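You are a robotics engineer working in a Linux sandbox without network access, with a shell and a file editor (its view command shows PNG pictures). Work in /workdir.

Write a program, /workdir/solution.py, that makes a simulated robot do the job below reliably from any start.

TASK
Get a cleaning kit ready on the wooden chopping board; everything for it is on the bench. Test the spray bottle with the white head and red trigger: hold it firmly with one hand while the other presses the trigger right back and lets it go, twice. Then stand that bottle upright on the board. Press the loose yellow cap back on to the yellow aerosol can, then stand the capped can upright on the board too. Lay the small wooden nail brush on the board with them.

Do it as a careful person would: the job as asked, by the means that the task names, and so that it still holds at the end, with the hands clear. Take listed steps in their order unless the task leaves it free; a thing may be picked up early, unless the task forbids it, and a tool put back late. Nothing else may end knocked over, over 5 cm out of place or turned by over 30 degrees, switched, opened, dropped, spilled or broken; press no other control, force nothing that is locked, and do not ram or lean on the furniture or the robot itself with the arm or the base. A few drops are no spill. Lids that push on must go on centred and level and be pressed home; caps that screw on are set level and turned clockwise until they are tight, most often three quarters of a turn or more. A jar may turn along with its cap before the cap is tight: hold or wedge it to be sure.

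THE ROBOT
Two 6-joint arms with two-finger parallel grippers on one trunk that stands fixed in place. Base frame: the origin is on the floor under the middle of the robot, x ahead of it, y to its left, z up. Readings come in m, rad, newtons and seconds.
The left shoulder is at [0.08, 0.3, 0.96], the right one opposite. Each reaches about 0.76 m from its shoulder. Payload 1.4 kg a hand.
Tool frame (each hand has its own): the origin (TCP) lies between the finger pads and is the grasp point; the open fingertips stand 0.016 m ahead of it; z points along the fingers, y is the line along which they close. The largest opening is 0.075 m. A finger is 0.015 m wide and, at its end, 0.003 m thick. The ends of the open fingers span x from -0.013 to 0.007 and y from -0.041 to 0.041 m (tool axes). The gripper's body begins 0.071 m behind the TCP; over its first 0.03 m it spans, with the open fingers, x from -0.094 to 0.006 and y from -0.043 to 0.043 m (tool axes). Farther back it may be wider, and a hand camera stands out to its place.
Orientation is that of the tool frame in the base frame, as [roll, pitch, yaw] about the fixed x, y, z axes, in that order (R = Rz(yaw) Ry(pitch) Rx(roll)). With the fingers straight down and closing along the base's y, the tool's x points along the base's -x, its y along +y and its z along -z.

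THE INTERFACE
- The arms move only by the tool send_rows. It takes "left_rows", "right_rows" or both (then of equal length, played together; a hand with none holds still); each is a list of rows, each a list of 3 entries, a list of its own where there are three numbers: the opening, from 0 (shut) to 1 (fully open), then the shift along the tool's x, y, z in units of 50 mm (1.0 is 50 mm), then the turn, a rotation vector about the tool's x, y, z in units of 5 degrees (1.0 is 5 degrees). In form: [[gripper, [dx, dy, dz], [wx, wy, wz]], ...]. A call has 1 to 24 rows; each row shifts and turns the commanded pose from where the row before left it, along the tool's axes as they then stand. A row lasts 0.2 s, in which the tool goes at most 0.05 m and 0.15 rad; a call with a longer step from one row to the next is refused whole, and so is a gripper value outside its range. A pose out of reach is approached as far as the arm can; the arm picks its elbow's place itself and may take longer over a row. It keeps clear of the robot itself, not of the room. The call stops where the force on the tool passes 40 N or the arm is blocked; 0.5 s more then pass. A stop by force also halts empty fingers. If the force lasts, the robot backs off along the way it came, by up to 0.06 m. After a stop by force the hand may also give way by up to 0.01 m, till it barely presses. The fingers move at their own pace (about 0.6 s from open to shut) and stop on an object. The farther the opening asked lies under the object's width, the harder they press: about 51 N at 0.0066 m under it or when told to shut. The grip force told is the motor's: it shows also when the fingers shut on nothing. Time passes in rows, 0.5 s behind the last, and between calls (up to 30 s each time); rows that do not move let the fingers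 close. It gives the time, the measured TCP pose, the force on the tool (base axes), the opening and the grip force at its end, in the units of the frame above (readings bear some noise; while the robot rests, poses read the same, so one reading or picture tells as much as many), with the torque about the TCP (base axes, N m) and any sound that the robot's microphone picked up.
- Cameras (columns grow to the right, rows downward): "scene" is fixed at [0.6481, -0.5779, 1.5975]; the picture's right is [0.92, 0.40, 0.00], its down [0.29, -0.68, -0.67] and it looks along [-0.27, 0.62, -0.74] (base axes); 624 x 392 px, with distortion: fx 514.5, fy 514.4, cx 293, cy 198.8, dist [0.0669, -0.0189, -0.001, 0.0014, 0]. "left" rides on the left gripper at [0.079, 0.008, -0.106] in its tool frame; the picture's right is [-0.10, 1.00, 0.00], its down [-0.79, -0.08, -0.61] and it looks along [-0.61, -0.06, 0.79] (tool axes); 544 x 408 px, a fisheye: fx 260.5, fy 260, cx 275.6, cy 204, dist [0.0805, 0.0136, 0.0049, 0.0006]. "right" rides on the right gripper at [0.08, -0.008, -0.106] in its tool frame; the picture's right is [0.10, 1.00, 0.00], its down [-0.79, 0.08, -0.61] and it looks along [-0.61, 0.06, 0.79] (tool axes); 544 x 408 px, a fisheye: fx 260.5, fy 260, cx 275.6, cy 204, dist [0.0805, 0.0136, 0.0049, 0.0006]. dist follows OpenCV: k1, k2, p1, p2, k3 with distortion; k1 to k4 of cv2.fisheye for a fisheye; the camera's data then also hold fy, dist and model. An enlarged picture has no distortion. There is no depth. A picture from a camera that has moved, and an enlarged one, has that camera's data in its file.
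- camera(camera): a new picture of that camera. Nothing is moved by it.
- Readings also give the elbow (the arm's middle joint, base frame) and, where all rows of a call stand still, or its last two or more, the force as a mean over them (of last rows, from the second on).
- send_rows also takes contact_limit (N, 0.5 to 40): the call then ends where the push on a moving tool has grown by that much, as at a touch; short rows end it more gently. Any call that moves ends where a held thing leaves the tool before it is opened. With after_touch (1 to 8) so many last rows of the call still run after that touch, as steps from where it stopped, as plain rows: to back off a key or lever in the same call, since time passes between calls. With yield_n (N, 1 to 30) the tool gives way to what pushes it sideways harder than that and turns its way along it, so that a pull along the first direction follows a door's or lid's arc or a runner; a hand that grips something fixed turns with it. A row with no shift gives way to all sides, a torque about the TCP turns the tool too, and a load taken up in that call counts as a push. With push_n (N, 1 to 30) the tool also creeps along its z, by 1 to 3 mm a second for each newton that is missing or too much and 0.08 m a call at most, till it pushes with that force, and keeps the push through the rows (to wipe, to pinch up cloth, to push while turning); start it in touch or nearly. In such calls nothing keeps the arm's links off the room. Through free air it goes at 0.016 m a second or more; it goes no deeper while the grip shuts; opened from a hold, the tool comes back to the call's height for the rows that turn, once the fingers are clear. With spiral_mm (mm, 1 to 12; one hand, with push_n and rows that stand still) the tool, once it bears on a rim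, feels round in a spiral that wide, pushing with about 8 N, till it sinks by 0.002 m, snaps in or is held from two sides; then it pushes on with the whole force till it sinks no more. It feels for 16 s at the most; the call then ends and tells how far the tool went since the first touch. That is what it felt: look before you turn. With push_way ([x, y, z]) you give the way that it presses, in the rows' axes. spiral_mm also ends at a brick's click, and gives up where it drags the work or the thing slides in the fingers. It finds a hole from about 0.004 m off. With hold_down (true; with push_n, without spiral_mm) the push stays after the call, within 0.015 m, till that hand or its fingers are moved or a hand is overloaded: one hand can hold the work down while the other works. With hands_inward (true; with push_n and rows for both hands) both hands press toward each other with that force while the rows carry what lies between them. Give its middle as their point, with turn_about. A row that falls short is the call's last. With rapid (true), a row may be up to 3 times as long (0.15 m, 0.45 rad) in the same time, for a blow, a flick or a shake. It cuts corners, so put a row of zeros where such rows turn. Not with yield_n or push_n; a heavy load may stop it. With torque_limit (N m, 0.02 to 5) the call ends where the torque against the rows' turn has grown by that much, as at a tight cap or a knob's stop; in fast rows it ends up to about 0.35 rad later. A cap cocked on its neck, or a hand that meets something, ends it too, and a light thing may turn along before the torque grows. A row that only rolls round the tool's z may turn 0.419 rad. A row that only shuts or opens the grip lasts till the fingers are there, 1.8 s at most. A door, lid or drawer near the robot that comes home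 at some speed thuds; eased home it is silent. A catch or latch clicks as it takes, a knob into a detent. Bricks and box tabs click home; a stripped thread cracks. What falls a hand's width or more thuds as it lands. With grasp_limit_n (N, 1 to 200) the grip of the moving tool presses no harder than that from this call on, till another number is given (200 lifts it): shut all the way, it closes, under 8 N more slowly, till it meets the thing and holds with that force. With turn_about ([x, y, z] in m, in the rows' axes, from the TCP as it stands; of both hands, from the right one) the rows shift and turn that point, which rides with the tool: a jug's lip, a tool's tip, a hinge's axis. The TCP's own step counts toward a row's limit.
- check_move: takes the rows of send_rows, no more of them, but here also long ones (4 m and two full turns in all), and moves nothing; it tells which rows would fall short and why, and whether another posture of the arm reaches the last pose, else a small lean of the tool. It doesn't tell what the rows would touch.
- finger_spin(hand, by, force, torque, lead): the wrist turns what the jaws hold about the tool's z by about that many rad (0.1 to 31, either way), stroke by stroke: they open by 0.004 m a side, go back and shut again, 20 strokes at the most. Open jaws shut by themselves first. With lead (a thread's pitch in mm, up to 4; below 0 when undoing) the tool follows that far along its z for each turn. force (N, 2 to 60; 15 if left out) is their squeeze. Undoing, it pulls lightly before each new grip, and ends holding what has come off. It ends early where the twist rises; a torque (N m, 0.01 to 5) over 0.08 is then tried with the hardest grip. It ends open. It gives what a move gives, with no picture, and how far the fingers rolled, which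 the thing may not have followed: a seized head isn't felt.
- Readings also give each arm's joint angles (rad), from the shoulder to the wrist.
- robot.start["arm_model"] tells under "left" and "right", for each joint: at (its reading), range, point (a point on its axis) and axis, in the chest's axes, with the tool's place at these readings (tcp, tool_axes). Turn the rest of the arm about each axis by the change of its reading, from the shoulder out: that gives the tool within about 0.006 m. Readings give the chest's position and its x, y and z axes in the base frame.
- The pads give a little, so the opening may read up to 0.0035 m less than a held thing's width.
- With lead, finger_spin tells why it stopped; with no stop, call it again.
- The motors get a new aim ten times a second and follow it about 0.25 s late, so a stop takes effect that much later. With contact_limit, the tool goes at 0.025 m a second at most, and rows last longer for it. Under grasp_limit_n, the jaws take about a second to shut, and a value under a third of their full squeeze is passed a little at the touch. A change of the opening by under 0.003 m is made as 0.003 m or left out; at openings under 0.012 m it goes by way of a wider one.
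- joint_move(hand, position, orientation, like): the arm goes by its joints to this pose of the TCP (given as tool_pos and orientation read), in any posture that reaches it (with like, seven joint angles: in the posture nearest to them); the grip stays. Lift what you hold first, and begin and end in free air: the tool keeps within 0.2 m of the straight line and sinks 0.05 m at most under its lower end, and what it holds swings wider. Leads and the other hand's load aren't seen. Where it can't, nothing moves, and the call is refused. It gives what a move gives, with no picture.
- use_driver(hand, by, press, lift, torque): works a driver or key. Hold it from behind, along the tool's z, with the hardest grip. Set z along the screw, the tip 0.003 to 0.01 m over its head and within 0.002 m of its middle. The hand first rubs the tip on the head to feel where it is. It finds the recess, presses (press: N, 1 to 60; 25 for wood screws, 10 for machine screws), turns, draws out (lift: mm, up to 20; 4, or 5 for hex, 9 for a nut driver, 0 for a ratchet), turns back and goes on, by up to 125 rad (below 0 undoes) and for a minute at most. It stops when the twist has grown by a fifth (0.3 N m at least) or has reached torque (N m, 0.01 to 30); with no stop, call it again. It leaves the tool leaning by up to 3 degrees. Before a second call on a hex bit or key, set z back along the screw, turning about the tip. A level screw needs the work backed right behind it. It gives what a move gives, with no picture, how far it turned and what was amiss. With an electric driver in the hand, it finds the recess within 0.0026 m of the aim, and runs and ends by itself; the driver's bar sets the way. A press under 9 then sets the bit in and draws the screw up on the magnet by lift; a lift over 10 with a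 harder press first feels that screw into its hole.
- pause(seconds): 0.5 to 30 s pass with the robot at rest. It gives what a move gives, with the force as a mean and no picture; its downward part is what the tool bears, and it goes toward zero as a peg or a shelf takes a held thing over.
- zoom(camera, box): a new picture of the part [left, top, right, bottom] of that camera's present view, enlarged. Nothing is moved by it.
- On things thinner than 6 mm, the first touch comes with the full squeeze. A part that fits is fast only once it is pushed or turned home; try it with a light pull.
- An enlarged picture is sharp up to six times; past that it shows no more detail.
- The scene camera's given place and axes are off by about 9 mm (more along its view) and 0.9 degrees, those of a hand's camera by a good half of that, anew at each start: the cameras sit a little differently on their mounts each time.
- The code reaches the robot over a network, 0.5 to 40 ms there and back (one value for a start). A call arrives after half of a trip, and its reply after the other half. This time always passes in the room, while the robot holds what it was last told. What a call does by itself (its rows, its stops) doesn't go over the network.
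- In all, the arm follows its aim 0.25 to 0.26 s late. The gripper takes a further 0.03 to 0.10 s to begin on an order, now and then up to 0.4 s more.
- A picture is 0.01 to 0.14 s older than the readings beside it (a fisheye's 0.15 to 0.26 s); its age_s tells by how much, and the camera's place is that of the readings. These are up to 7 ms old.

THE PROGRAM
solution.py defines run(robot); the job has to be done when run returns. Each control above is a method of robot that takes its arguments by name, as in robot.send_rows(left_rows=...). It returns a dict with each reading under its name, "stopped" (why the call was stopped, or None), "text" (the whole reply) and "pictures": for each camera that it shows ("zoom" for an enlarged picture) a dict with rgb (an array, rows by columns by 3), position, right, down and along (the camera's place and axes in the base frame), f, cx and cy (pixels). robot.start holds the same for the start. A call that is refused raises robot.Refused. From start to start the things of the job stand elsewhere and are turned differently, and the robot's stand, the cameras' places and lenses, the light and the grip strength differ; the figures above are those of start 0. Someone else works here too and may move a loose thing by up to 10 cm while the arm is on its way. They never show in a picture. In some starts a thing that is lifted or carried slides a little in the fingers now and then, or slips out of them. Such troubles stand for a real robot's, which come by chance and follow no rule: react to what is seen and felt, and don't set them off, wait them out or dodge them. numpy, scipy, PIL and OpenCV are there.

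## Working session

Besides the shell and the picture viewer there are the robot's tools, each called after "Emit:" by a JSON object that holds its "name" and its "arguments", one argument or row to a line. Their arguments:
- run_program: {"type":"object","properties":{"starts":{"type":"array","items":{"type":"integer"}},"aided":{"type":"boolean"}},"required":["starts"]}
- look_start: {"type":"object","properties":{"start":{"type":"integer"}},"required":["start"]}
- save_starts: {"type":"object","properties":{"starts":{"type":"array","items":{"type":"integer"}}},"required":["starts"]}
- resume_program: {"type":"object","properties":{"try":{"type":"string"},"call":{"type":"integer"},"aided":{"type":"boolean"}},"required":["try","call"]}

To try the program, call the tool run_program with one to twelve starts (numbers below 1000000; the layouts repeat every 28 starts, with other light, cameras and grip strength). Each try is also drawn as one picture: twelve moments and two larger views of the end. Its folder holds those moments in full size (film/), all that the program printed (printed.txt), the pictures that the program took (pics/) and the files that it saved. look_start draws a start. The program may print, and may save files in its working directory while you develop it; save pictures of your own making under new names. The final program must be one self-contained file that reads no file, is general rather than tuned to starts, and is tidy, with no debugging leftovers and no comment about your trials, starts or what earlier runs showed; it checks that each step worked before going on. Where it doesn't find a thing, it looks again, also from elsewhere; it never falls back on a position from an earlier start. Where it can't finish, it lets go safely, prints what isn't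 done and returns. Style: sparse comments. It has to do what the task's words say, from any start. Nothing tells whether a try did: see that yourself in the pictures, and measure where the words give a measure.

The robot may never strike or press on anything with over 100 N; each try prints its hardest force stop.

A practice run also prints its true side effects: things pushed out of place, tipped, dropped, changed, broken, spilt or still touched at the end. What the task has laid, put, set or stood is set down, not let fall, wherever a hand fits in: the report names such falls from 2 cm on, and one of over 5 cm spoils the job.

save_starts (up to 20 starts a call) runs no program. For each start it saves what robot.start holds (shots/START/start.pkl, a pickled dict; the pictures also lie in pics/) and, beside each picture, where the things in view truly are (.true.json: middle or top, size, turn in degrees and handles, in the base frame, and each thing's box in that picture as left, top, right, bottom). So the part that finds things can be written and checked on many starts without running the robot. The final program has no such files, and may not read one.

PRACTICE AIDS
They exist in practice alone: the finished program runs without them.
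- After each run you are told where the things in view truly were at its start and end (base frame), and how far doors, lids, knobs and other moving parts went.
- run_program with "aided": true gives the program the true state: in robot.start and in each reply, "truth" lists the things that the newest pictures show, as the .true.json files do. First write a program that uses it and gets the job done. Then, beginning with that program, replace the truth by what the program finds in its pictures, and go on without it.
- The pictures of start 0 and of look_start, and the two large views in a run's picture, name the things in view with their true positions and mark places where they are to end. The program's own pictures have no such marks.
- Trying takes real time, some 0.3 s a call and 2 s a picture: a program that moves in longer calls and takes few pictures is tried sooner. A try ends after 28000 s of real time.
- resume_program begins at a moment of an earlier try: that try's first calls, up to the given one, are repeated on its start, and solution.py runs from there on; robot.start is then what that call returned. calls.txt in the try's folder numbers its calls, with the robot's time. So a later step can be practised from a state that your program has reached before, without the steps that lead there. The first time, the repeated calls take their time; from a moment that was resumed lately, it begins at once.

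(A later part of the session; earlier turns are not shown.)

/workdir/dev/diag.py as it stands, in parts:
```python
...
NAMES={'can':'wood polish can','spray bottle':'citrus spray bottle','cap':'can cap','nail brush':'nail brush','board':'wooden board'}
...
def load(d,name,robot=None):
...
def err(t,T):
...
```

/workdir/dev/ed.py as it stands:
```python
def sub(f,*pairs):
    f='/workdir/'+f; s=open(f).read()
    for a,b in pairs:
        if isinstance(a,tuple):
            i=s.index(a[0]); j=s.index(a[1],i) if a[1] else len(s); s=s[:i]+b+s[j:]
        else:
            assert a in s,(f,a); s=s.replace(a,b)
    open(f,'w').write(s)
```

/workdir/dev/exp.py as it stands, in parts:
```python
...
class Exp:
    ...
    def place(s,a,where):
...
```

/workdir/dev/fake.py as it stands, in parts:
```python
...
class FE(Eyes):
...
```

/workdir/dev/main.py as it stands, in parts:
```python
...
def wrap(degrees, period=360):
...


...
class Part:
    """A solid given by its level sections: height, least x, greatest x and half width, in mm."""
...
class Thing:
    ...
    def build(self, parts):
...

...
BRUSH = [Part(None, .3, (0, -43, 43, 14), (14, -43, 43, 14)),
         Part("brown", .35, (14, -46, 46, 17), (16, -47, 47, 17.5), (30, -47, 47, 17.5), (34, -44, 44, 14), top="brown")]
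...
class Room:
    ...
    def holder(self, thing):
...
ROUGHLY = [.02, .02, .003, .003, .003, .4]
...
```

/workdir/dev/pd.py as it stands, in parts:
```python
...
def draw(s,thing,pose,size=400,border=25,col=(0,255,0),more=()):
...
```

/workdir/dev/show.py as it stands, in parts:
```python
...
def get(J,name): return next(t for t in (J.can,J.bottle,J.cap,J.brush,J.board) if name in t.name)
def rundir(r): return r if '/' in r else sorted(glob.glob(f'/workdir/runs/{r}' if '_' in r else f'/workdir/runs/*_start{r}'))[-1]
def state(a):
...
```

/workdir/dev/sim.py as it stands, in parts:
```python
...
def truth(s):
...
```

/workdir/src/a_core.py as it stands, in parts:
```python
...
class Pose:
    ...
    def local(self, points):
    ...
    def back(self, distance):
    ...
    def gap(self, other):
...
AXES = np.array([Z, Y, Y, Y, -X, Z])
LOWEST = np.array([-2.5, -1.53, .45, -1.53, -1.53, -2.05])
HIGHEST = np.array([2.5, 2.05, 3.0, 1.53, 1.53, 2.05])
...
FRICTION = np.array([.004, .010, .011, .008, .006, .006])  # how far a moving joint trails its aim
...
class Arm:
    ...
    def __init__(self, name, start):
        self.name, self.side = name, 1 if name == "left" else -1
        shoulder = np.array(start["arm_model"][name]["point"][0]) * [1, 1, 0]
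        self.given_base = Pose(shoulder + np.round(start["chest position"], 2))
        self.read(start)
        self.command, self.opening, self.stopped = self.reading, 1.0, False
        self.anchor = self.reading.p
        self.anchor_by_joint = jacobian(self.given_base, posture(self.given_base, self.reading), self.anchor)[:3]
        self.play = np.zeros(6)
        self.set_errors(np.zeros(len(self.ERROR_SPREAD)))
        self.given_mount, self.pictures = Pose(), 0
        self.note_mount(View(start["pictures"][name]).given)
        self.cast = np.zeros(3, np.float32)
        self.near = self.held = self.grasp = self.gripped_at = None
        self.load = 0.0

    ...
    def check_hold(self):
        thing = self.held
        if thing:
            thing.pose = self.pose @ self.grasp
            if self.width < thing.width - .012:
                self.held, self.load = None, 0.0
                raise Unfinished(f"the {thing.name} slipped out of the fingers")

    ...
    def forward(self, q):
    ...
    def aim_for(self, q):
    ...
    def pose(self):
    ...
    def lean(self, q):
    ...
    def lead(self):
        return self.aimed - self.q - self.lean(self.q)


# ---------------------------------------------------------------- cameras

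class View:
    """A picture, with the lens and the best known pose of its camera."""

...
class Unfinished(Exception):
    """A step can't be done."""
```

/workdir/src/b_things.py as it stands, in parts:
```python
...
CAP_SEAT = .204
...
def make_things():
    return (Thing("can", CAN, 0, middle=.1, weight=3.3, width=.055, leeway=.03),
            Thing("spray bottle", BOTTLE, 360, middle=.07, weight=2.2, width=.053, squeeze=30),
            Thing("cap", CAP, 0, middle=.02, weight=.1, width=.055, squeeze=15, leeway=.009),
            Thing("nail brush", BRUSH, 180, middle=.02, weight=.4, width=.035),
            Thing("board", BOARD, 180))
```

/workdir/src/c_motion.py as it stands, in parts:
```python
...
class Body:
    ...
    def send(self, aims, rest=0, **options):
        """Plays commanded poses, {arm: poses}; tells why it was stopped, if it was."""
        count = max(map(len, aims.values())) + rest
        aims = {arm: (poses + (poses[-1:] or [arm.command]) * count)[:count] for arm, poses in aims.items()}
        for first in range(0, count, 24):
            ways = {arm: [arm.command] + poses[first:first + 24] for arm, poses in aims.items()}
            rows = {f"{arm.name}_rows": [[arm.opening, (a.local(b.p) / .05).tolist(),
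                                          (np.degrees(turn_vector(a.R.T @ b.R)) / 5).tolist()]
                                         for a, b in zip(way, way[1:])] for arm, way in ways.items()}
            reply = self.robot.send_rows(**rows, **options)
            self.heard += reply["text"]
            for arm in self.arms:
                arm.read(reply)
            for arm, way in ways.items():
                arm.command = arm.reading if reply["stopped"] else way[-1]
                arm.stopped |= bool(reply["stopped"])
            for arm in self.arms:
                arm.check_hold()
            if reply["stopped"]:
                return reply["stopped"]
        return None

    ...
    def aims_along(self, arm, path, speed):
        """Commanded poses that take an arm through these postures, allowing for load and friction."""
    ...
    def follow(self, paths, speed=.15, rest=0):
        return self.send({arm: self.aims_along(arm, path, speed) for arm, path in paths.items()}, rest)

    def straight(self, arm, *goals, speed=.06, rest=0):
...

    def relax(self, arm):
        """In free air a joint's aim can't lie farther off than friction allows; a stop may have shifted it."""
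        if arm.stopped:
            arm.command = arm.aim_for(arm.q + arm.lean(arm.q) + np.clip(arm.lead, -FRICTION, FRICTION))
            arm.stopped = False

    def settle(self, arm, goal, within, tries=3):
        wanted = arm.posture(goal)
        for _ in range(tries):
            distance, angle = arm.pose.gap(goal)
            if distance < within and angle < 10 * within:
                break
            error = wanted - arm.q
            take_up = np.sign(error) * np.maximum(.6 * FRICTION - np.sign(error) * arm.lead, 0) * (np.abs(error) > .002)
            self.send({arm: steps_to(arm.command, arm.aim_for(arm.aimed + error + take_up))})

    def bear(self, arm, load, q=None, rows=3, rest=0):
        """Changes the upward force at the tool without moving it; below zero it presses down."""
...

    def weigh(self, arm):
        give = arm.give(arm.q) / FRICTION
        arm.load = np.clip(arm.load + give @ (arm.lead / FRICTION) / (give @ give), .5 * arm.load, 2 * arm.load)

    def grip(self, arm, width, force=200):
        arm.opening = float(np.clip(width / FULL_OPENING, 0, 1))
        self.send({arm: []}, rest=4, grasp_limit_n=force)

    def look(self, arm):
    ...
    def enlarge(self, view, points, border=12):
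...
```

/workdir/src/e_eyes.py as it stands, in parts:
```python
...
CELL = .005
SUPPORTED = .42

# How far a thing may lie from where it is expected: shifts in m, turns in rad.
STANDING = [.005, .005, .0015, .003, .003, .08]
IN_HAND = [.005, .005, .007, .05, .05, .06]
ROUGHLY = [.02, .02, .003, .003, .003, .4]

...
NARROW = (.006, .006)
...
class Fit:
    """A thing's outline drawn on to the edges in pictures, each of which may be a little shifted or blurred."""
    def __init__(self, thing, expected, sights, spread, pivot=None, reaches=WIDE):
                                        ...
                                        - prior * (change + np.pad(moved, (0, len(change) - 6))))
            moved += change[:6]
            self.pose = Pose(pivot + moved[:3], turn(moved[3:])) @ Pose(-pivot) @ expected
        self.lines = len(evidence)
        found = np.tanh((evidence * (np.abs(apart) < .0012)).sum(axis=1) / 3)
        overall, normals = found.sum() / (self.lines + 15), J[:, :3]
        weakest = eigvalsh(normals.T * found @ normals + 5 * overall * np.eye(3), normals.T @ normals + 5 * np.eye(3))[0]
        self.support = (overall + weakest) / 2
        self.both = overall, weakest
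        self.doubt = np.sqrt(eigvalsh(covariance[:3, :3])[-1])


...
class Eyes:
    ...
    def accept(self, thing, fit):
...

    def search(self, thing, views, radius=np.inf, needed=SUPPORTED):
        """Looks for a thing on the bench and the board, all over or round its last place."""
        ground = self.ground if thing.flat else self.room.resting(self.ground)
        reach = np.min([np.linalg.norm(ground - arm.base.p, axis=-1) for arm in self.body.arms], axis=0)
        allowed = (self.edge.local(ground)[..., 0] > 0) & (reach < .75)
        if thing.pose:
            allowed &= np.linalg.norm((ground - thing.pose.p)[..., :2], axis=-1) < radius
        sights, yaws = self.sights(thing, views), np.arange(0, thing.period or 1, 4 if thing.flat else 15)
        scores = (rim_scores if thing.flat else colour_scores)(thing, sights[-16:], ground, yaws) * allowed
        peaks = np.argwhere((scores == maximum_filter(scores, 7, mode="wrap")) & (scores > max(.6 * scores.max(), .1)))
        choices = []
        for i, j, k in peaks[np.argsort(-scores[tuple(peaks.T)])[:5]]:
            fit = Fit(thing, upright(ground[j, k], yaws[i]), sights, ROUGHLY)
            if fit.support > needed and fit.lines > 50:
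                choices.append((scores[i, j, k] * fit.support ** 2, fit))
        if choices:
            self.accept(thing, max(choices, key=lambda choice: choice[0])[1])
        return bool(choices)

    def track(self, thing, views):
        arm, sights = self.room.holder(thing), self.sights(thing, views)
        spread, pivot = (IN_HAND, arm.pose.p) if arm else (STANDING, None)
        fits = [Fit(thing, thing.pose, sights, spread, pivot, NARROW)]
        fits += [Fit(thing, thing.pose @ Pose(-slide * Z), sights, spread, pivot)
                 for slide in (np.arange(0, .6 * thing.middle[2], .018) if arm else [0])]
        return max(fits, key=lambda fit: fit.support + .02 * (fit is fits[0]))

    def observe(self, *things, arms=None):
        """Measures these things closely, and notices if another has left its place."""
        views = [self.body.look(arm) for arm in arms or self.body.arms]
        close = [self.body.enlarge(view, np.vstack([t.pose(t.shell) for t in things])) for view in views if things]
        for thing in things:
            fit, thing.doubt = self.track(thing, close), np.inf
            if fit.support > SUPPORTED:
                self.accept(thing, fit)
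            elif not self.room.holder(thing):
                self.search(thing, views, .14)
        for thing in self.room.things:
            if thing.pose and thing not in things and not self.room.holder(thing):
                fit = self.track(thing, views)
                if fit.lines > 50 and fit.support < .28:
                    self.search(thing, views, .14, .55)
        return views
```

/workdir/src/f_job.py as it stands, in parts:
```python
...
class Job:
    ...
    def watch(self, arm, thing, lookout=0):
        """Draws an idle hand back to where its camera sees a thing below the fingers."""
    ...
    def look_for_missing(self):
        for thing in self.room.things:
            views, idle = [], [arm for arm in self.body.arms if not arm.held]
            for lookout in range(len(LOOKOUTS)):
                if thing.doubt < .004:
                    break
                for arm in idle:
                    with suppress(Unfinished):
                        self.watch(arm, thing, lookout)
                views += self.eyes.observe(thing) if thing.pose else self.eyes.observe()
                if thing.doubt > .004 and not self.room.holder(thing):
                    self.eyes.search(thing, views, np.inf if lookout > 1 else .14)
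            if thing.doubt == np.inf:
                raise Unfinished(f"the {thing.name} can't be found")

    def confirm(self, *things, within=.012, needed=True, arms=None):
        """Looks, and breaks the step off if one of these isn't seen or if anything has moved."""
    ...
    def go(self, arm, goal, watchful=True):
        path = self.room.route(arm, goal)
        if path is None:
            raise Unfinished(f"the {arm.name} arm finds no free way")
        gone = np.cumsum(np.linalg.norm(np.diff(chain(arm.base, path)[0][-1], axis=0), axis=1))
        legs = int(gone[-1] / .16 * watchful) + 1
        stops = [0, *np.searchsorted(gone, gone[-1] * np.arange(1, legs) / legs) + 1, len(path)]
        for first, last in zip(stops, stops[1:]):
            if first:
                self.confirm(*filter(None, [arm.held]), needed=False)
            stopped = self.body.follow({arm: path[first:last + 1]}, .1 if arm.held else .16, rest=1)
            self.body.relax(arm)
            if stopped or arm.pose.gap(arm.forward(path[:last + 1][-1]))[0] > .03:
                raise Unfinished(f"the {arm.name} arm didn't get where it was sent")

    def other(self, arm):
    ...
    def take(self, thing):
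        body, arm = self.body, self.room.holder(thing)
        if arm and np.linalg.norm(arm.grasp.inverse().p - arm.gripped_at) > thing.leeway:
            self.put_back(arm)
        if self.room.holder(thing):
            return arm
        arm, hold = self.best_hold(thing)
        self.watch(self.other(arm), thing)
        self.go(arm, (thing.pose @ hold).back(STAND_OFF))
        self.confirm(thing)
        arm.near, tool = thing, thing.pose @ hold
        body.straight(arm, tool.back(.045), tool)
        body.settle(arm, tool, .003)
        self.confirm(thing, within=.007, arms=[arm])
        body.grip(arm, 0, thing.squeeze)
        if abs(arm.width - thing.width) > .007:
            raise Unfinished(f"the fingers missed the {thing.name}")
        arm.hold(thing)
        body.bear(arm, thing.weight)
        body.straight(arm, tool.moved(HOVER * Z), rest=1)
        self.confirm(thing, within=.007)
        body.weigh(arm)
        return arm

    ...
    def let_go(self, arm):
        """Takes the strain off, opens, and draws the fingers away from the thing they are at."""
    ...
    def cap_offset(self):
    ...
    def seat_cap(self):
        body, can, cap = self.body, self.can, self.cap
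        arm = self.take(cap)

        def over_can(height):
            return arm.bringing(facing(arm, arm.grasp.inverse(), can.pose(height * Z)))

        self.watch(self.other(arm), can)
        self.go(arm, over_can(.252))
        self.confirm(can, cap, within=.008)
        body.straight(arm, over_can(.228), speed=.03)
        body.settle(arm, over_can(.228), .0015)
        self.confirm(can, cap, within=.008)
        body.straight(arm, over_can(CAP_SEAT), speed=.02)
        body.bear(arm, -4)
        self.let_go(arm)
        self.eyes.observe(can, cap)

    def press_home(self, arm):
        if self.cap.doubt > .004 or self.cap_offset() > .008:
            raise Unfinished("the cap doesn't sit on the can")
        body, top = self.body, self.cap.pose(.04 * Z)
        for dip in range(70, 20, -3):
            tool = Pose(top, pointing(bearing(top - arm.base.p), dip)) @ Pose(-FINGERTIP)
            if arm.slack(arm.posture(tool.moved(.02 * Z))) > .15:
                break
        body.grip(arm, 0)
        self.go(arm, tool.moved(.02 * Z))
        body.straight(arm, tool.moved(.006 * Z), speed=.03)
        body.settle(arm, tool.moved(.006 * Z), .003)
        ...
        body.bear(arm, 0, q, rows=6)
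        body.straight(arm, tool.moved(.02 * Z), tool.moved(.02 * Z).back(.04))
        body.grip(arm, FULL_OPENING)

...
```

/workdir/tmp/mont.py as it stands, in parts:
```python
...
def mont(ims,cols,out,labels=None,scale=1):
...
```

```bash
cd /workdir && cat runs/*/out.txt | grep '!!' | sed 's/[0-9.]\+/N/g' | sort | uniq -c | sort -rn | cut -c1-330 | head -20; grep -n '!!' runs/018_start65/out.txt | cut -c1-400; cat dev/fake.py; cat dev/fk
```

```text
     48    !! N ['heard: click']
     19    !! N ['heard: snap']
      5    !! N ['stopped in row N (right hand): the held thing left the tool; the commanded pose is now the measured one']
      1    !! N ['stopped in row N (left hand): the held thing left the tool; the commanded pose is now the measured one']
      1    !! N ['left hand out of reach, approached as far as the arm can: row N (row N: the arm would meet the other arm; short by N m and N rad)']
      1    !! N ['heard: thud', 'stopped in row N (right hand): the held thing left the tool; the commanded pose is now the measured one']
      1    !! N ["right hand out of reach, approached as far as the arm can: row N (row N: the arm can't take that pose from this posture; short by N m and N rad)"]
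24:   !! 97 ['heard: click']
25:   !! 99 ['heard: click']
40:   !! 179 ['heard: snap']
41:   !! 182 ["right hand out of reach, approached as far as the arm can: row 1 (row 1: the arm can't take that pose from this posture; short by 0.0 m and 0.052 rad)"]
# kinematic dry run of the job on the saved layouts
from sim import *
import main,io,contextlib,traceback
class Fake:
    def __init__(s,k):
        s.start=pickle.load(open(f'/workdir/shots/{k}/start.pkl','rb')); s.truth=truth(k); s.n=0; s.rows=0; s.looks=0
class FB(Body):
    def send(s,aims,rest=0,**o):
        for a,ps in aims.items():
            s.robot.rows+=len(ps)+rest+2.5
            if ps: a.command=ps[-1]
            q=a.aimed
            if a.load>=0:
                for i in range(15): q=a.aimed-a.lean(q)
                a.reading=a.aim_for(q)
            near=a.held or min(s.J.room.things[:-1],key=lambda t:t.distance(a.pose.p[None])[0])
            a.width=.075*a.opening if a.opening else near.width
            if a.held:
                a.check_hold(); s.top[a.held.name]=max([s.top.get(a.held.name,0)]+[round((a.forward(posture(a.given_base,p)-a.lean(a.q))@a.grasp).p[2]-s.J.room.bench,2) for p in ps if len(ps)>6])
        s.heard+='click'+('snap' if a.load<-10 else '')
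class FE(Eyes):
    def survey(s):
        for t,n in zip(s.room.things,NAMES): t.pose=tpose(s.body.robot.truth[n]); t.doubt=0
        b=s.room.things[1].pose; s.room.bench=b.p[2]; s.edge=b@Pose(-.158*X); s.ground=level_grid([.25,-.7],[.95,.7],b.p[2]); L=b.local(s.ground)
        s.clutter=gaussian_filter(1.*((L[...,1]<-.28)&(abs(L[...,0]+.015)<.012)),5); s.body.landmarks=1; s.b=b
        if MOVE:
            rng=np.random.default_rng(s.body.robot.k+100*MOVE); t=s.room.things[MOVE%5]
            for _ in range(200):
                a=rng.uniform(0,7); p=t.pose.moved(rng.uniform(.05,.1)*np.array([np.cos(a),np.sin(a),0]),Z*rng.normal(0,.2))
                if s.edge.local(p(t.shell) if not t.flat else p.p-[.07,0,0])[...,0].min()>0.005 and min(min(o.distance(p(t.shell)).min(),t.distance(o.pose(o.shell),p).min()) for o in s.room.things if o is not t)>.015 and b.local(p(t.shell))[:,0].max()<.13: t.pose=p; break
    def observe(s,*ts,arms=None):
        s.body.robot.looks+=1
        for t in ts: t.doubt=0
main.Eyes=FE; main.Body=FB
MOVE=int(sys.argv[1])
_r=Room.route
def route(s,arm,goal,*a,**k):
    p=_r(s,arm,goal,*a,**k)
    if p is None and len(sys.argv)>3:
        q=arm.posture(goal); print('  noway',arm.name,arm.held and arm.held.name,'from',arm.pose.p,'to',goal.p,'dip',round(np.degrees(np.arcsin(-goal.R[2,2]))),q,round(arm.slack(q),3),'\n    ',s.clearances(arm,np.array([arm.q,q])).T.round(3).tolist(),[t.pose.p[:2].round(3).tolist() for t in s.things],s.bench,file=sys.stderr)
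    return p
Room.route=route
for k in eval(sys.argv[2]):
    r=Fake(k); r.k=k; J=Job(r); J.body.J=J; J.body.top={}; t=time.time(); o=io.StringIO(); res='ok'; park=None
    try:
        with contextlib.redirect_stdout(o):
            for name,step in J.steps():
                J.persist(step)
                if 'test' in name: park=J.eyes.b.local(J.can.pose.p)[:2]
    except Unfinished as e: res=f'FAIL {name}: {e} '+str([(f.name,f.lineno) for f in traceback.extract_tb(e.__traceback__)[2:-1]])
    print(k,res,[l[14:] for l in o.getvalue().split('\n') if l][:2],park,[int(1e3*J.rim_gap(t,t.pose)) for t in(J.bottle,J.can,J.brush)],[float(v) for v in J.body.top.values()],round(r.rows*.2),'s',r.looks,round(time.time()-t))
#!/bin/bash
cd /workdir; dev/py -c "import main"; export OMP_NUM_THREADS=1 OPENBLAS_NUM_THREADS=1; dev/py dev/fake.py $1 'range(14,28)' > tmp/o0 2>&1 & dev/py dev/fake.py $1 'range(14)'; wait; cat tmp/o0
```

```bash
cd /workdir && cat > tmp/e.py <<'E'
from ed import sub
sub('src/a_core.py',
("self.command, self.opening, self.stopped = self.reading, 1.0, False","self.command, self.opening = self.reading, 1.0"),
("                self.held, self.load = None, 0.0\n","                self.held, self.load, self.command = None, 0.0, self.reading\n"),
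("""        return self.aimed - self.q - self.lean(self.q)
""","""        return self.aimed - self.q - self.lean(self.q)

    def reckon(self, wanted):
        \"\"\"Rows only shift the command, and its sum drifts; how a move has missed its end tells which way.\"\"\"
        miss = self.pose.gap(self.forward(wanted))[0]
        self.command = self.aim_for(self.aimed + (self.q - wanted) * .6 / max(1, miss / .01))
"""))
sub('src/b_things.py',("weight=3.3","weight=3.7"),("weight=2.2","weight=2"))
sub('src/c_motion.py',
("""                arm.command = arm.reading if reply["stopped"] else way[-1]
                arm.stopped |= bool(reply["stopped"])
""","""                arm.command = way[-1]
                if reply["stopped"]:
                    arm.load = max(arm.load, 0)
                if reply["stopped"] or f"{arm.name} hand out of reach" in reply["text"]:
                    arm.command = arm.aim_for(arm.q + arm.lean(arm.q))
"""),
("""        return self.send({arm: self.aims_along(arm, path, speed) for arm, path in paths.items()}, rest)
""","""        stopped = self.send({arm: self.aims_along(arm, path, speed) for arm, path in paths.items()}, rest)
        if not stopped:
            for arm, path in paths.items():
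                arm.reckon(path[-1])
        return stopped
"""),
(("    def relax(","    def settle("),""),
(("    def weigh(","    def grip("),""))
sub('src/e_eyes.py',
("        self.both = overall, weakest\n",""),
("""IN_HAND = [.005, .005, .007, .05, .05, .06]
""","""GRIPPED = [.005, .005, .005, .01, .01, .03]
SLIPPING = [.005, .005, .007, .05, .05, .06]
"""),
(("    def track(",None),'''    def track(self, thing, views):
        arm, sights = self.room.holder(thing), self.sights(thing, views)
        still, moved, pivot = (GRIPPED, SLIPPING, arm.pose.p) if arm else (STANDING, STANDING, None)
        fits = [Fit(thing, thing.pose, sights, still, pivot, NARROW)]
        fits += [Fit(thing, thing.pose @ Pose(-slide * Z), sights, moved, pivot)
                 for slide in (np.arange(0, .6 * thing.middle[2], .018) if arm else [0])]
        return max(fits, key=lambda fit: fit.support + .03 * (fit is fits[0]))

    def measure(self, things, views):
        close = [self.body.enlarge(view, np.vstack([t.pose(t.shell) for t in things])) for view in views if things]
        for thing in things:
            fit, thing.doubt = self.track(thing, close), np.inf
            if fit.support > SUPPORTED:
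                self.accept(thing, fit)
            elif not self.room.holder(thing) and self.search(thing, views, .14):
                thing.doubt += WELL_SEEN

    def observe(self, *things, arms=None):
        """Measures these things closely, and any other that seems to have left its place."""
        views = [self.body.look(arm) for arm in arms or self.body.arms]
        self.measure(things, views)
        for thing in self.room.things:
            if thing.pose and thing not in things and not self.room.holder(thing):
                fit = self.track(thing, views)
                if fit.lines > 50 and fit.support < .3:
                    self.measure([thing], views)
        return views
'''),
("SUPPORTED = .42\n","SUPPORTED = .42\nWELL_SEEN = .004\n"),
("def search(self, thing, views, radius=np.inf, needed=SUPPORTED):","def search(self, thing, views, radius=np.inf):"),
("fit.support > needed and","fit.support > SUPPORTED and"))
sub('src/f_job.py',
("doubt < .004","doubt < WELL_SEEN"),("doubt > .004","doubt > WELL_SEEN"),
("            self.body.relax(arm)\n",""),
("        body.weigh(arm)\n",""),
("""        body.straight(arm, over_can(.228), speed=.03)
        body.settle(arm, over_can(.228), .0015)
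        self.confirm(can, cap, within=.008)
        body.straight(arm, over_can(CAP_SEAT), speed=.02)
        body.bear(arm, -4)
        self.let_go(arm)
        self.eyes.observe(can, cap)
""","""        body.straight(arm, over_can(.236), speed=.02)
        body.straight(arm, over_can(.22), speed=.02)
        self.confirm(can, cap, within=.008)
        for tolerance in np.linspace(.001, .002, 6):
            body.straight(arm, over_can(.22), over_can(CAP_SEAT + .001), speed=.02)
            if centred(tolerance):
                self.confirm(can, cap, within=.008)
                if centred(tolerance + .0007):
                    self.let_go(arm)
                    self.eyes.observe(can, cap)
                    return
        body.straight(arm, over_can(.252), speed=.03)
        raise Unfinished("the cap won't centre on the can")
"""),
("""        self.watch(self.other(arm), can)
        self.go(arm, over_can(.252))
""","""        def centred(tolerance):
            return np.hypot(*can.pose.local(cap.pose.p)[:2]) < tolerance and self.cap_offset() < .005

        self.watch(self.other(arm), can)
        self.go(arm, over_can(.252))
"""),
("        body.straight(arm, tool.moved(.02 * Z), tool.moved(.02 * Z).back(.04))\n","        body.straight(arm, tool.moved(.02 * Z))\n"))
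E
dev/py tmp/e.py; dev/fk 0
```

```text
0 ok [] [-0.108 -0.217] [25, 20, 21] [0.07, 0.05, 0.25, 0.0] 187 s 45 7
1 ok [] [-0.1   -0.217] [22, 20, 26] [0.07, 0.05, 0.25, 0.05] 191 s 45 8
2 ok [] [-0.07 -0.21] [21, 19, 20] [0.06, 0.05, 0.25, 0.0] 188 s 47 8
3 ok [] [-0.104 -0.187] [20, 19, 30] [0.09, 0.04, 0.25, 0.05] 184 s 43 7
4 ok [] [-0.1   -0.223] [21, 22, 23] [0.05, 0.05, 0.25, 0.05] 189 s 45 7
5 ok [] [-0.108 -0.215] [18, 22, 31] [0.05, 0.05, 0.26, 0.04] 191 s 47 8
6 ok [] [-0.107 -0.218] [25, 20, 26] [0.09, 0.05, 0.26, 0.0] 194 s 47 8
7 ok [] [-0.104 -0.198] [24, 21, 25] [0.07, 0.04, 0.25, 0.05] 188 s 45 8
8 ok [] [-0.109 -0.221] [20, 21, 28] [0.11, 0.04, 0.26, 0.05] 192 s 45 8
9 ok [] [-0.102 -0.218] [26, 15, 20] [0.08, 0.05, 0.25, 0.05] 184 s 45 7
10 FAIL press the cap on to the can: the cap won't centre on the can [('cap_can', 1383)] ["the cap won't centre on the can.", "the cap won't centre on the can."] [-0.098 -0.22 ] [22, -367, -116] [0.07, 0.05, 0.25] 266 s 39 6
11 FAIL press the cap on to the can: the cap won't centre on the can [('cap_can', 1383)] ["the cap won't centre on the can.", "the cap won't centre on the can."] [-0.105 -0.222] [23, -373, -79] [0.07, 0.05, 0.26] 268 s 40 8
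12 ok [] [-0.103 -0.226] [28, 18, 24] [0.06, 0.04, 0.26, 0.0] 185 s 43 8
13 ok [] [-0.102 -0.188] [18, 18, 39] [0.08, 0.04, 0.26, 0.05] 192 s 46 7
14 ok [] [-0.096 -0.221] [24, 17, 25] [0.08, 0.05, 0.25, 0.0] 187 s 47 8
15 FAIL press the cap on to the can: the cap won't centre on the can [('cap_can', 1383)] ["the cap won't centre on the can.", "the cap won't centre on the can."] [-0.046 -0.2  ] [28, -486, -150] [0.09, 0.05, 0.25] 271 s 41 7
16 FAIL press the cap on to the can: the cap won't centre on the can [('cap_can', 1383)] ["the cap won't centre on the can.", "the cap won't centre on the can."] [-0.076 -0.207] [17, -355, -68] [0.09, 0.05, 0.25] 266 s 39 7
17 ok [] [-0.103 -0.219] [26, 17, 18] [0.05, 0.05, 0.27, 0.0] 194 s 47 7
18 ok [] [-0.103 -0.194] [23, 16, 21] [0.07, 0.05, 0.25, 0.04] 186 s 46 7
19 FAIL press the cap on to the can: the cap won't centre on the can [('cap_can', 1383)] ["the cap won't centre on the can.", "the cap won't centre on the can."] [-0.103 -0.216] [22, -385, -147] [0.06, 0.05, 0.26] 268 s 39 6
20 ok [] [-0.095 -0.22 ] [26, 16, 19] [0.08, 0.05, 0.25, 0.05] 186 s 44 8
21 ok [] [-0.108 -0.208] [22, 20, 22] [0.06, 0.05, 0.26, 0.05] 194 s 48 8
22 ok [] [-0.094 -0.223] [23, 20, 25] [0.05, 0.04, 0.25, 0.05] 188 s 45 7
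23 ok [] [-0.106 -0.216] [25, 17, 18] [0.08, 0.05, 0.26, 0.05] 180 s 43 7
24 ok [] [-0.102 -0.215] [22, 22, 14] [0.08, 0.05, 0.26, 0.04] 190 s 44 7
25 ok [] [-0.106 -0.229] [26, 14, 20] [0.05, 0.05, 0.26, 0.0] 189 s 46 7
26 ok [] [-0.108 -0.204] [23, 17, 25] [0.05, 0.05, 0.27, 0.05] 192 s 45 7
27 FAIL press the cap on to the can: the cap won't centre on the can [('cap_can', 1383)] ["the cap won't centre on the can.", "the cap won't centre on the can."] [-0.087 -0.217] [22, -381, -82] [0.08, 0.05, 0.25] 270 s 40 6
```

```bash
cd /workdir && cat > tmp/e.py <<'E'
from ed import sub
sub('dev/fake.py',("main.Eyes=FE;","main.FRICTION=FRICTION*1e-3; main.Eyes=FE;"))
sub('src/a_core.py',("LOWEST = np.array([-2.5, -1.53, .45,","LOWEST = np.array([-2.5, -1.53, .53,"))
E
dev/py tmp/e.py; dev/fk 0 | cut -c1-200; cat dev/search.py | head -40
```

```text
0 ok [] [-0.107 -0.22 ] [21, 21, 30] [0.06, 0.05, 0.26, 0.04] 176 s 46 7
1 ok [] [-0.099 -0.219] [24, 20, 26] [0.06, 0.05, 0.26, 0.05] 177 s 46 7
2 ok [] [-0.069 -0.212] [22, 21, 24] [0.05, 0.05, 0.25, 0.0] 176 s 47 7
3 ok [] [-0.103 -0.19 ] [22, 22, 26] [0.07, 0.05, 0.25, 0.05] 169 s 43 7
4 ok [] [-0.099 -0.225] [22, 22, 26] [0.05, 0.05, 0.25, 0.04] 175 s 45 7
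5 ok [] [-0.106 -0.218] [21, 21, 32] [0.06, 0.05, 0.26, 0.04] 177 s 47 7
6 ok [] [-0.106 -0.22 ] [26, 22, 26] [0.05, 0.05, 0.26, 0.0] 180 s 47 7
7 ok [] [-0.103 -0.201] [20, 22, 20] [0.06, 0.05, 0.25, 0.05] 172 s 45 7
8 ok [] [-0.108 -0.222] [20, 21, 28] [0.12, 0.05, 0.26, 0.05] 174 s 45 7
9 ok [] [-0.101 -0.22 ] [26, 20, 16] [0.06, 0.05, 0.25, 0.05] 170 s 44 7
10 ok [] [-0.097 -0.221] [23, 22, 33] [0.06, 0.05, 0.26, 0.0] 172 s 44 7
11 ok [] [-0.104 -0.224] [25, 21, 22] [0.05, 0.05, 0.27, 0.0] 177 s 46 8
12 ok [] [-0.102 -0.227] [21, 21, 35] [0.05, 0.05, 0.26, 0.0] 173 s 44 7
13 ok [] [-0.101 -0.19 ] [26, 22, 25] [0.05, 0.05, 0.25, 0.05] 180 s 48 6
14 ok [] [-0.095 -0.222] [24, 19, 24] [0.07, 0.05, 0.25, 0.0] 175 s 47 7
15 ok ['the left arm finds no free way.'] [-0.044 -0.203] [23, 14, 25] [0.08, 0.05, 0.26, 0.05] 186 s 49 11
16 ok [] [-0.075 -0.209] [20, 23, 28] [0.07, 0.05, 0.26, 0.05] 171 s 43 7
17 ok [] [-0.102 -0.22 ] [23, 19, 21] [0.07, 0.05, 0.25, 0.0] 176 s 45 7
18 ok [] [-0.102 -0.197] [25, 24, 20] [0.06, 0.05, 0.25, 0.04] 171 s 44 7
19 ok [] [-0.102 -0.219] [24, 22, 28] [0.05, 0.05, 0.25, 0.05] 174 s 44 7
20 ok [] [-0.094 -0.221] [25, 22, 24] [0.08, 0.05, 0.26, 0.07] 178 s 45 7
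21 ok [] [-0.107 -0.21 ] [20, 23, 24] [0.06, 0.05, 0.26, 0.05] 181 s 49 7
22 ok [] [-0.093 -0.225] [25, 21, 27] [0.05, 0.05, 0.25, 0.05] 175 s 45 7
23 ok [] [-0.105 -0.217] [24, 19, 20] [0.07, 0.05, 0.25, 0.05] 173 s 43 7
24 ok [] [-0.1   -0.216] [26, 21, 16] [0.05, 0.05, 0.25, 0.05] 176 s 44 6
25 ok [] [-0.104 -0.229] [25, 17, 23] [0.07, 0.05, 0.25, 0.05] 176 s 44 6
26 ok [] [-0.106 -0.207] [21, 19, 23] [0.05, 0.05, 0.25, 0.05] 175 s 44 6
27 ok [] [-0.086 -0.22 ] [25, 21, 25] [0.08, 0.05, 0.25, 0.05] 176 s 45 6
from pd import *
def grid(lo,hi,z): return np.stack(np.meshgrid(np.arange(lo[0],hi[0],.005),np.arange(lo[1],hi[1],.005),z,indexing='ij'),-1)[:,:,0]
def good(p,t,d=.02,a=20): return np.linalg.norm(p.p-t.pose.p)<d and (not t.period or abs(wrap(p.yaw-t.pose.yaw,t.period))<a)
if __name__=='__main__':
  for k in RUNS[int(sys.argv[1])::2]:
    rec,arms,L=load(k); r=rec[0]; th=setup(r); c=L.cloud; z=c[(c[:,0]<1.1),2]; z0=z[np.exp(-((z[:,None]-z)/.004)**2).sum(1).argmax()]; o=[round((z0-th[0].pose.p[2])*1e3,1)]; t0=time.time(); known=[]
    G=grid((.25,-.7),(.95,.7),z0); E=front_edge(G,slopes([Sight(v,th[0],[]) for v in r['views']],G,'any')); o+=[round(E.local(th[0].pose.p)[0],3),round(E.yaw-th[0].pose.yaw,1)]
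    ok=(E.local(G)[...,0]>0)&(np.min([np.linalg.norm(G-a.base.p,axis=-1) for a in arms],0)<.75)
    for j in (1,0,2,3,4):
        t=th[j]; S=[Sight(v,t,known) for v in r['views']]; C=likely_poses(t,S[6:],G,ok); known.append(t)
        F=[fit(t,p,S,[.02,.02,.003,.004,.004,.3]) for p in C[:4 if j==3 else 2]]
        o+=['|',[i for i,p in enumerate(C) if good(p,t)][:1],*[f"{s*100:.0f}:{e.sum()/(len(e)+50):.2f}{'*'*int(good(p,t,.009,5))}" for (p,e),s in zip(F,main.SC)]]
    print(k,*o,round(time.time()-t0))
```

```bash
cd /workdir && cat > dev/evalsurvey.py <<'E'
from show import *
import main
dirs=sys.argv[2:]
for d in dirs[int(sys.argv[1])::2]:
    s=load(d,'s0033.pkl'); J=s['J']; views=s['views']; out=[]
    for t in J.room.things: t.pose=None
    for t in J.room.things:
        log=[]; F=main.Fit
        class G(F):
            def __init__(q,*a,**k):
                F.__init__(q,*a,**k); f=sys._getframe(1).f_locals; log.append((f['scores'][f['i'],f['j'],f['k']],q))
        main.Fit=G; ok=J.eyes.search(t,views); main.Fit=F; T=s['T'].get(NAMES[t.name])
        if not T: T=__import__('sim').truth(int(d.split('start')[1])%28)[NAMES[t.name]]
        good=lambda p: np.linalg.norm((p.p-T['centre'])[:2])<.012 and (not t.period or abs(wrap(p.yaw-T['yaw'],t.period))<10)
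        out.append(('' if ok and good(t.pose) else 'BAD ')+t.name[-3:]+' '+' '.join(f"{sc:.2f}/{f.support:.2f}/{f.lines}{'*'*bool(good(f.pose))}" for sc,f in log[:3]))
    print(d[-3:],' | '.join(out))
E
cat > dev/two <<'E'
#!/bin/bash
cd /workdir; dev/py -c "import main"; export OMP_NUM_THREADS=1 OPENBLAS_NUM_THREADS=1; s=$1; shift; dev/py $s 1 "$@" > tmp/o0 2>&1 & dev/py $s 0 "$@"; wait; cat tmp/o0
E
chmod +x dev/two; time dev/two dev/evalsurvey.py runs/017* runs/018*
```

```text
t56 can 1.48/0.64/4077* | tle 1.27/0.64/4439* | cap 0.75/0.90/567* | ush 0.33/0.67/1179* 0.26/0.28/196 0.24/0.22/368 | ard 3.69/0.80/2453* 2.80/0.21/984 2.61/0.05/1902
t58 can 1.33/0.66/3794* | tle 1.29/0.65/4711* | cap 0.74/0.87/660* | BAD ush 0.29/0.42/1149* 0.26/0.29/373 0.26/0.27/535 | ard 3.69/0.78/2283* 2.78/0.22/2048 2.61/0.28/2242
t60 can 1.40/0.61/4358* | tle 1.35/0.59/4639* | cap 0.75/0.82/851* | ush 0.35/0.61/784* 0.25/0.27/590 | ard 3.84/0.77/2477* 2.81/0.25/2302 2.54/0.08/2050
t62 can 1.64/0.65/4363* | tle 1.28/0.62/4554* 0.77/0.05/3858 | cap 0.75/0.84/838* | ush 0.32/0.63/816* 0.29/0.45/262 0.25/0.32/483 | ard 3.86/0.82/2265* 2.43/0.24/2085 2.38/0.19/2176
t64 can 1.47/0.62/4385* | tle 1.31/0.64/3998* | cap 0.75/0.84/1264* | ush 0.34/0.55/1115* 0.22/0.33/432 0.21/0.16/248 | ard 3.87/0.84/2484* 3.01/0.22/2434 2.54/0.17/2231
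t66 can 1.51/0.66/3762* | tle 1.32/0.65/4662* | cap 0.76/0.93/509* | ush 0.32/0.69/917* 0.25/0.25/204 0.24/0.12/419 | ard 3.84/0.86/2402* 2.93/0.30/2272 2.60/0.24/910
t68 can 1.38/0.67/3503* | tle 1.38/0.65/4875* | cap 0.78/0.88/510* | ush 0.35/0.57/773* 0.28/0.30/477 0.28/0.20/191 | ard 3.88/0.79/1748* 2.70/0.18/1475 2.48/0.20/1666
t57 can 1.46/0.67/4196* | tle 1.27/0.65/3814* | cap 0.75/0.83/1158* | ush 0.34/0.68/805* 0.22/0.34/606 | ard 3.84/0.88/2332* 2.98/0.26/2299 2.65/0.05/2093
t59 can 1.47/0.63/4493* | tle 1.24/0.66/4331* 0.83/0.09/2838 | cap 0.73/0.88/836* | ush 0.35/0.46/1167* | ard 3.87/0.87/2449* 2.66/0.10/2374 2.42/0.29/2431
t61 can 1.32/0.64/4183* | tle 1.29/0.62/5052* | cap 0.77/0.88/742* | ush 0.32/0.65/785* 0.28/0.59/273 0.25/0.32/528 | ard 3.88/0.79/2088* 2.48/0.22/2034 2.44/0.16/2077
t63 can 1.42/0.66/4267* | tle 1.28/0.64/4622* | cap 0.75/0.91/612* | ush 0.33/0.52/1233* 0.26/0.21/204 0.25/0.11/215 | ard 3.80/0.86/2638* 2.87/0.26/2478 2.66/0.08/1998
t65 can 1.46/0.65/4171* | tle 1.30/0.67/4497* 0.79/0.09/3143 | cap 0.75/0.90/751* | ush 0.29/0.60/834* 0.24/0.48/364 0.21/0.27/531 | ard 3.89/0.88/2121* 2.92/0.34/2067 2.57/0.25/1998
t67 can 1.45/0.65/3589* | tle 1.29/0.66/4376* | cap 0.76/0.90/494* | ush 0.27/0.53/1242* 0.20/0.11/226 0.19/0.19/202 | ard 3.89/0.83/2417* 2.73/0.13/2221 2.56/0.15/2129
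t69 can 1.42/0.64/4327* | tle 1.31/0.64/4863* | cap 0.76/0.85/894* | ush 0.30/0.65/881* 0.24/0.36/260 0.19/0.35/471 | ard 3.81/0.85/2422* 2.87/0.20/2248 2.78/0.13/455
real	0m30.951s
user	1m0.384s
sys	0m0.726s
```

```bash
cd /workdir && cat > tmp/t4.py <<'E'
from show import *
import main
ims=[];L=[]
for r in sys.argv[1:]:
    s=load(rundir('018_start'+r),'s0033.pkl'); J=s['J']; views=s['views']; t=J.brush; t.pose=J.board.pose=None
    log=[]; F=main.Fit
    class G(F):
        def __init__(q,*a,**k): F.__init__(q,*a,**k); log.append((a[1],q))
    main.Fit=G; J.eyes.search(t,views); main.Fit=F
    p0,f=log[0]; t.pose=f.pose; print(err(t,s['T']),f.support); t.pose=None
    S=J.eyes.sights(t,views); n=0
    f2=Fit(t,f.pose,S,ROUGHLY); t.pose=f2.pose; print('again',err(t,s['T']),f2.support)
    for i,g in enumerate(S):
        h=Fit(t,f.pose,[g],STANDING,None,NARROW)
        if h.lines>30 and n<14: n+=1; ims.append(draw(g,t,f.pose,230,border=12,more=[p0])); L.append(f'{r}:{i} {h.support:.2f} {h.lines}')
mont(ims,7,'tmp/m0.png',L)
E
dev/py tmp/t4.py 58 59
```

```text
e[3 -0 -8] y1 0.42344473258200094
again e[5 -0 -12] y0 0.5106427156283474
e[2 -1 -3] y-0 0.45678794287593494
again e[3 -1 -3] y-1 0.48005548963052147
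```

View /workdir/tmp/m0.png

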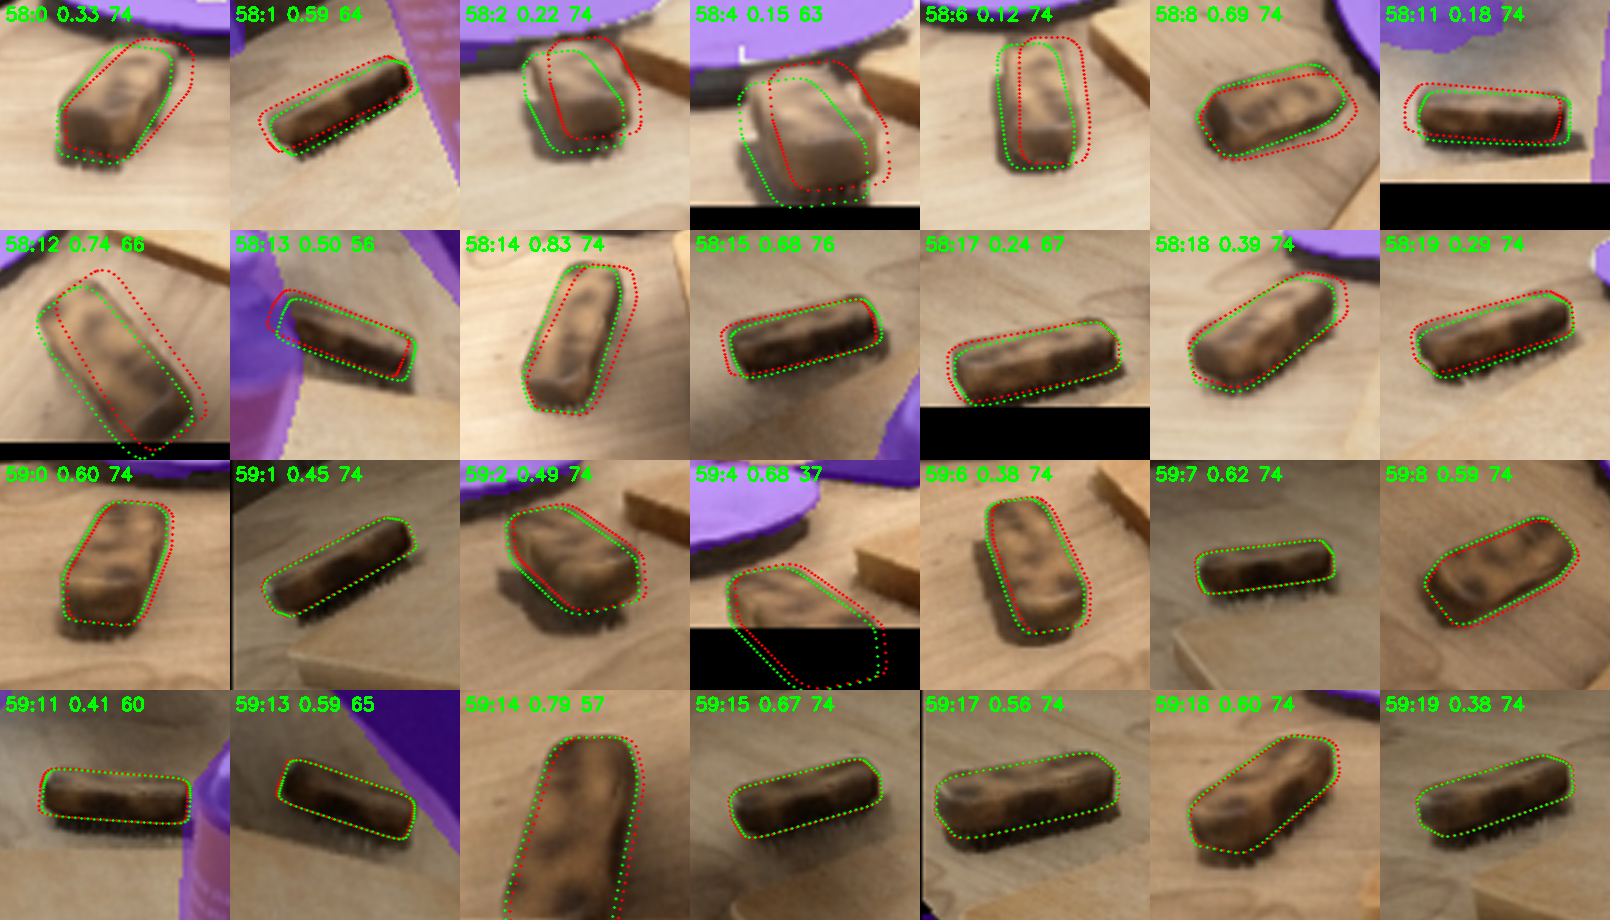

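```bash
cd /workdir && cat > tmp/t5.py <<'E'
from show import *
import main
H=BRUSH[1]
V={'none':BRUSH,'brown':[Part("brown",.3,(0,-43,43,14),(14,-43,43,14),ends=(1,0)),H],
 'brown2':[Part("brown",.3,(1,-41,41,13),(14,-41,41,13),ends=(1,0)),H],'any':[Part("any",.3,(0,-43,43,14),(14,-43,43,14),ends=(1,0)),H]}
dirs=sorted(glob.glob('runs/01[78]*')); R={k:[] for k in V}
for d in dirs[int(sys.argv[1])::2]:
    s=load(d,'s0033.pkl'); J=s['J']; t=J.brush; o=[]
    for k,parts in V.items():
        t.pose=None; t.build(parts); main.SUPPORTED=.3; log=[]; F=main.Fit
        class G(F):
            def __init__(q,*a,**k): F.__init__(q,*a,**k); log.append(q)
        main.Fit=G; J.eyes.search(t,s['views']); main.Fit=F
        o.append(f"{k} {err(t,s['T'])} {log[0].support:.2f} ({max([f.support for f in log[1:]]+[0]):.2f})")
    print(d[-2:],' | '.join(o))
    for f in sorted(glob.glob(d+'/s0*.pkl'))[1:]:
        s,J=state(f'{d}:{int(f[-8:-4])}'); t=J.brush; T=s['T']['nail brush']
        if np.linalg.norm(t.pose(.017*Z)-T['centre'])>.015: continue
        tg=t.name in s['targets']
        if not tg and int(f[-8:-4])%2: continue
        for k,parts in V.items():
            t.build(parts); F=J.eyes.track(t,s['close'] if tg else s['views'])
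            R[k].append((tg+bool(J.room.holder(t)),F.lines,F.support,*(F.pose(.017*Z)-T['centre'])*1e3))
for k in R:
    A=np.array(R[k]); B=np.array(R['none'])
    for tg in (0,1,2):
        a=A[(A[:,0]==tg)&(B[:,1]>50*(tg==0))]; print(k,tg,len(a),np.percentile(a[:,2],[0,5,25,50]),a[:,3:].mean(0).round(1),a[:,3:].std(0).round(1))
E
time dev/two tmp/t5.py
```

```text
56 none e[-2 -1 -4] y-0 0.67 (0.28) | brown e[-1 -1 -4] y-1 0.62 (0.25) | brown2 e[-1 -1 -4] y-1 0.64 (0.21) | any e[-1 -1 -4] y-1 0.57 (0.13)
58 none e[3 -0 -8] y1 0.42 (0.41) | brown e[1 -2 -2] y-0 0.58 (0.25) | brown2 e[0 -2 -2] y0 0.63 (0.24) | any e[1 -1 -2] y0 0.53 (0.17)
60 none e[2 -1 -3] y-0 0.61 (0.27) | brown e[2 1 -2] y-0 0.56 (0.26) | brown2 e[2 1 -2] y-0 0.55 (0.32) | any e[2 -0 -2] y-0 0.45 (0.17)
62 none e[-2 -2 -4] y1 0.63 (0.46) | brown e[-1 -2 -3] y-1 0.63 (0.19) | brown2 e[-1 -2 -3] y-1 0.66 (0.19) | any e[-1 -2 -3] y-0 0.57 (0.11)
64 none e[0 -1 -6] y-0 0.55 (0.32) | brown e[0 -0 -5] y-1 0.49 (0.24) | brown2 e[0 -1 -4] y-1 0.49 (0.21) | any e[0 -1 -5] y-1 0.40 (0.19)
66 none e[-1 0 -1] y-1 0.69 (0.24) | brown e[-1 1 -0] y-1 0.64 (0.23) | brown2 e[-1 1 -0] y-1 0.66 (0.22) | any e[-1 0 -0] y-1 0.65 (0.12)
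68 none e[-1 -2 -2] y0 0.57 (0.30) | brown e[-0 -2 -1] y-1 0.60 (0.19) | brown2 e[-0 -2 -1] y-1 0.62 (0.16) | any e[-0 -2 -1] y-1 0.53 (0.14)
none 0 26 [0.557 0.612 0.688 0.742] [-0.5 -1.  -3.6] [2.7 1.2 1.5]
none 1 15 [0.265 0.478 0.71  0.756] [ 1.1 -1.5 -2.9] [2.1 1.3 1.5]
none 2 11 [0.655 0.679 0.739 0.77 ] [ 0.2 -1.  -1.2] [1.5 1.  0.9]
brown 0 26 [0.336 0.359 0.455 0.558] [ 0.4 -0.7 -3.4] [2.2 1.2 1.5]
brown 1 15 [0.416 0.48  0.586 0.631] [ 1.5 -1.5 -2.8] [2.3 1.3 1.4]
brown 2 11 [0.364 0.367 0.423 0.442] [ 0.4 -1.  -1.1] [1.5 1.4 1.1]
brown2 0 26 [0.369 0.386 0.493 0.552] [ 0.3 -1.  -3.4] [1.8 1.1 1.5]
brown2 1 15 [0.266 0.3   0.49  0.602] [ 0.9 -1.6 -2.8] [2.1 1.1 1.4]
brown2 2 11 [0.275 0.303 0.426 0.441] [ 0.2 -1.3 -1.2] [1.2 1.5 1. ]
any 0 26 [0.369 0.382 0.419 0.568] [-0.  -0.8 -3.4] [2.2 1.2 1.5]
any 1 15 [0.157 0.371 0.548 0.605] [ 1.4 -1.9 -2.9] [2.2 1.6 1.5]
any 2 11 [0.337 0.356 0.399 0.432] [ 0.4 -1.1 -1.3] [1.5 1.2 1. ]
57 none e[-1 -0 -1] y1 0.68 (0.34) | brown e[-1 0 -1] y0 0.63 (0.25) | brown2 e[-1 -0 -1] y0 0.68 (0.24) | any e[-1 -0 -1] y0 0.61 (0.12)
59 none e[2 -1 -3] y-0 0.46 (0.00) | brown e[3 -0 -2] y-1 0.60 (0.30) | brown2 e[2 -0 -2] y-1 0.64 (0.30) | any e[2 -0 -2] y-1 0.58 (0.00)
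61 none e[4 -2 -4] y-3 0.65 (0.59) | brown e[5 -2 -3] y-2 0.63 (0.53) | brown2 e[5 -2 -3] y-2 0.67 (0.44) | any e[5 -2 -3] y-2 0.55 (0.39)
63 none e[-1 0 -3] y3 0.52 (0.31) | brown e[1 1 -1] y1 0.57 (0.16) | brown2 e[0 1 -1] y1 0.60 (0.23) | any e[0 0 -1] y2 0.49 (0.22)
65 none e[1 0 -1] y-1 0.60 (0.48) | brown e[0 0 -0] y-1 0.56 (0.43) | brown2 e[0 0 -1] y-1 0.58 (0.46) | any e[1 0 -0] y-1 0.54 (0.29)
67 none e[-0 -0 -5] y0 0.53 (0.30) | brown e[0 1 -5] y-0 0.51 (0.51) | brown2 e[0 1 -5] y0 0.50 (0.40) | any e[0 0 -5] y-0 0.47 (0.30)
69 none e[1 -2 -7] y1 0.65 (0.36) | brown e[3 -1 -4] y-0 0.51 (0.22) | brown2 e[2 -1 -5] y-0 0.53 (0.25) | any e[2 -2 -5] y1 0.46 (0.17)
none 0 40 [0.454 0.494 0.683 0.735] [ 0.1 -0.2 -3. ] [1.9 1.3 2.2]
none 1 16 [0.143 0.316 0.595 0.679] [ 1.3 -1.3 -1.5] [2.7 1.5 1.7]
none 2 10 [0.61  0.661 0.725 0.751] [ 0.3 -0.7  0.3] [1.6 0.8 1.6]
brown 0 40 [0.249 0.312 0.411 0.551] [ 1.3 -0.  -2.9] [1.9 1.5 2.2]
brown 1 16 [0.341 0.375 0.493 0.611] [ 1.8 -1.  -1.4] [2.1 1.4 1.8]
brown 2 10 [0.327 0.337 0.358 0.393] [ 0.3 -0.8  0.3] [1.4 1.  1.6]
brown2 0 40 [0.166 0.314 0.447 0.556] [ 0.9 -0.2 -2.9] [1.8 1.5 2.2]
brown2 1 16 [0.347 0.427 0.493 0.529] [ 1.4 -0.9 -1.4] [2.1 1.4 1.8]
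brown2 2 10 [0.352 0.377 0.419 0.449] [ 0.3 -0.8  0.3] [1.5 1.  1.6]
any 0 40 [0.272 0.357 0.445 0.514] [ 0.6 -0.2 -3. ] [2.  1.3 2.2]
any 1 16 [0.305 0.405 0.486 0.569] [ 1.8 -1.  -1.5] [2.1 1.4 1.7]
any 2 10 [0.345 0.349 0.36  0.44 ] [ 0.4 -0.8  0.3] [1.5 1.  1.4]
real	0m45.778s
user	1m27.884s
sys	0m1.425s
```

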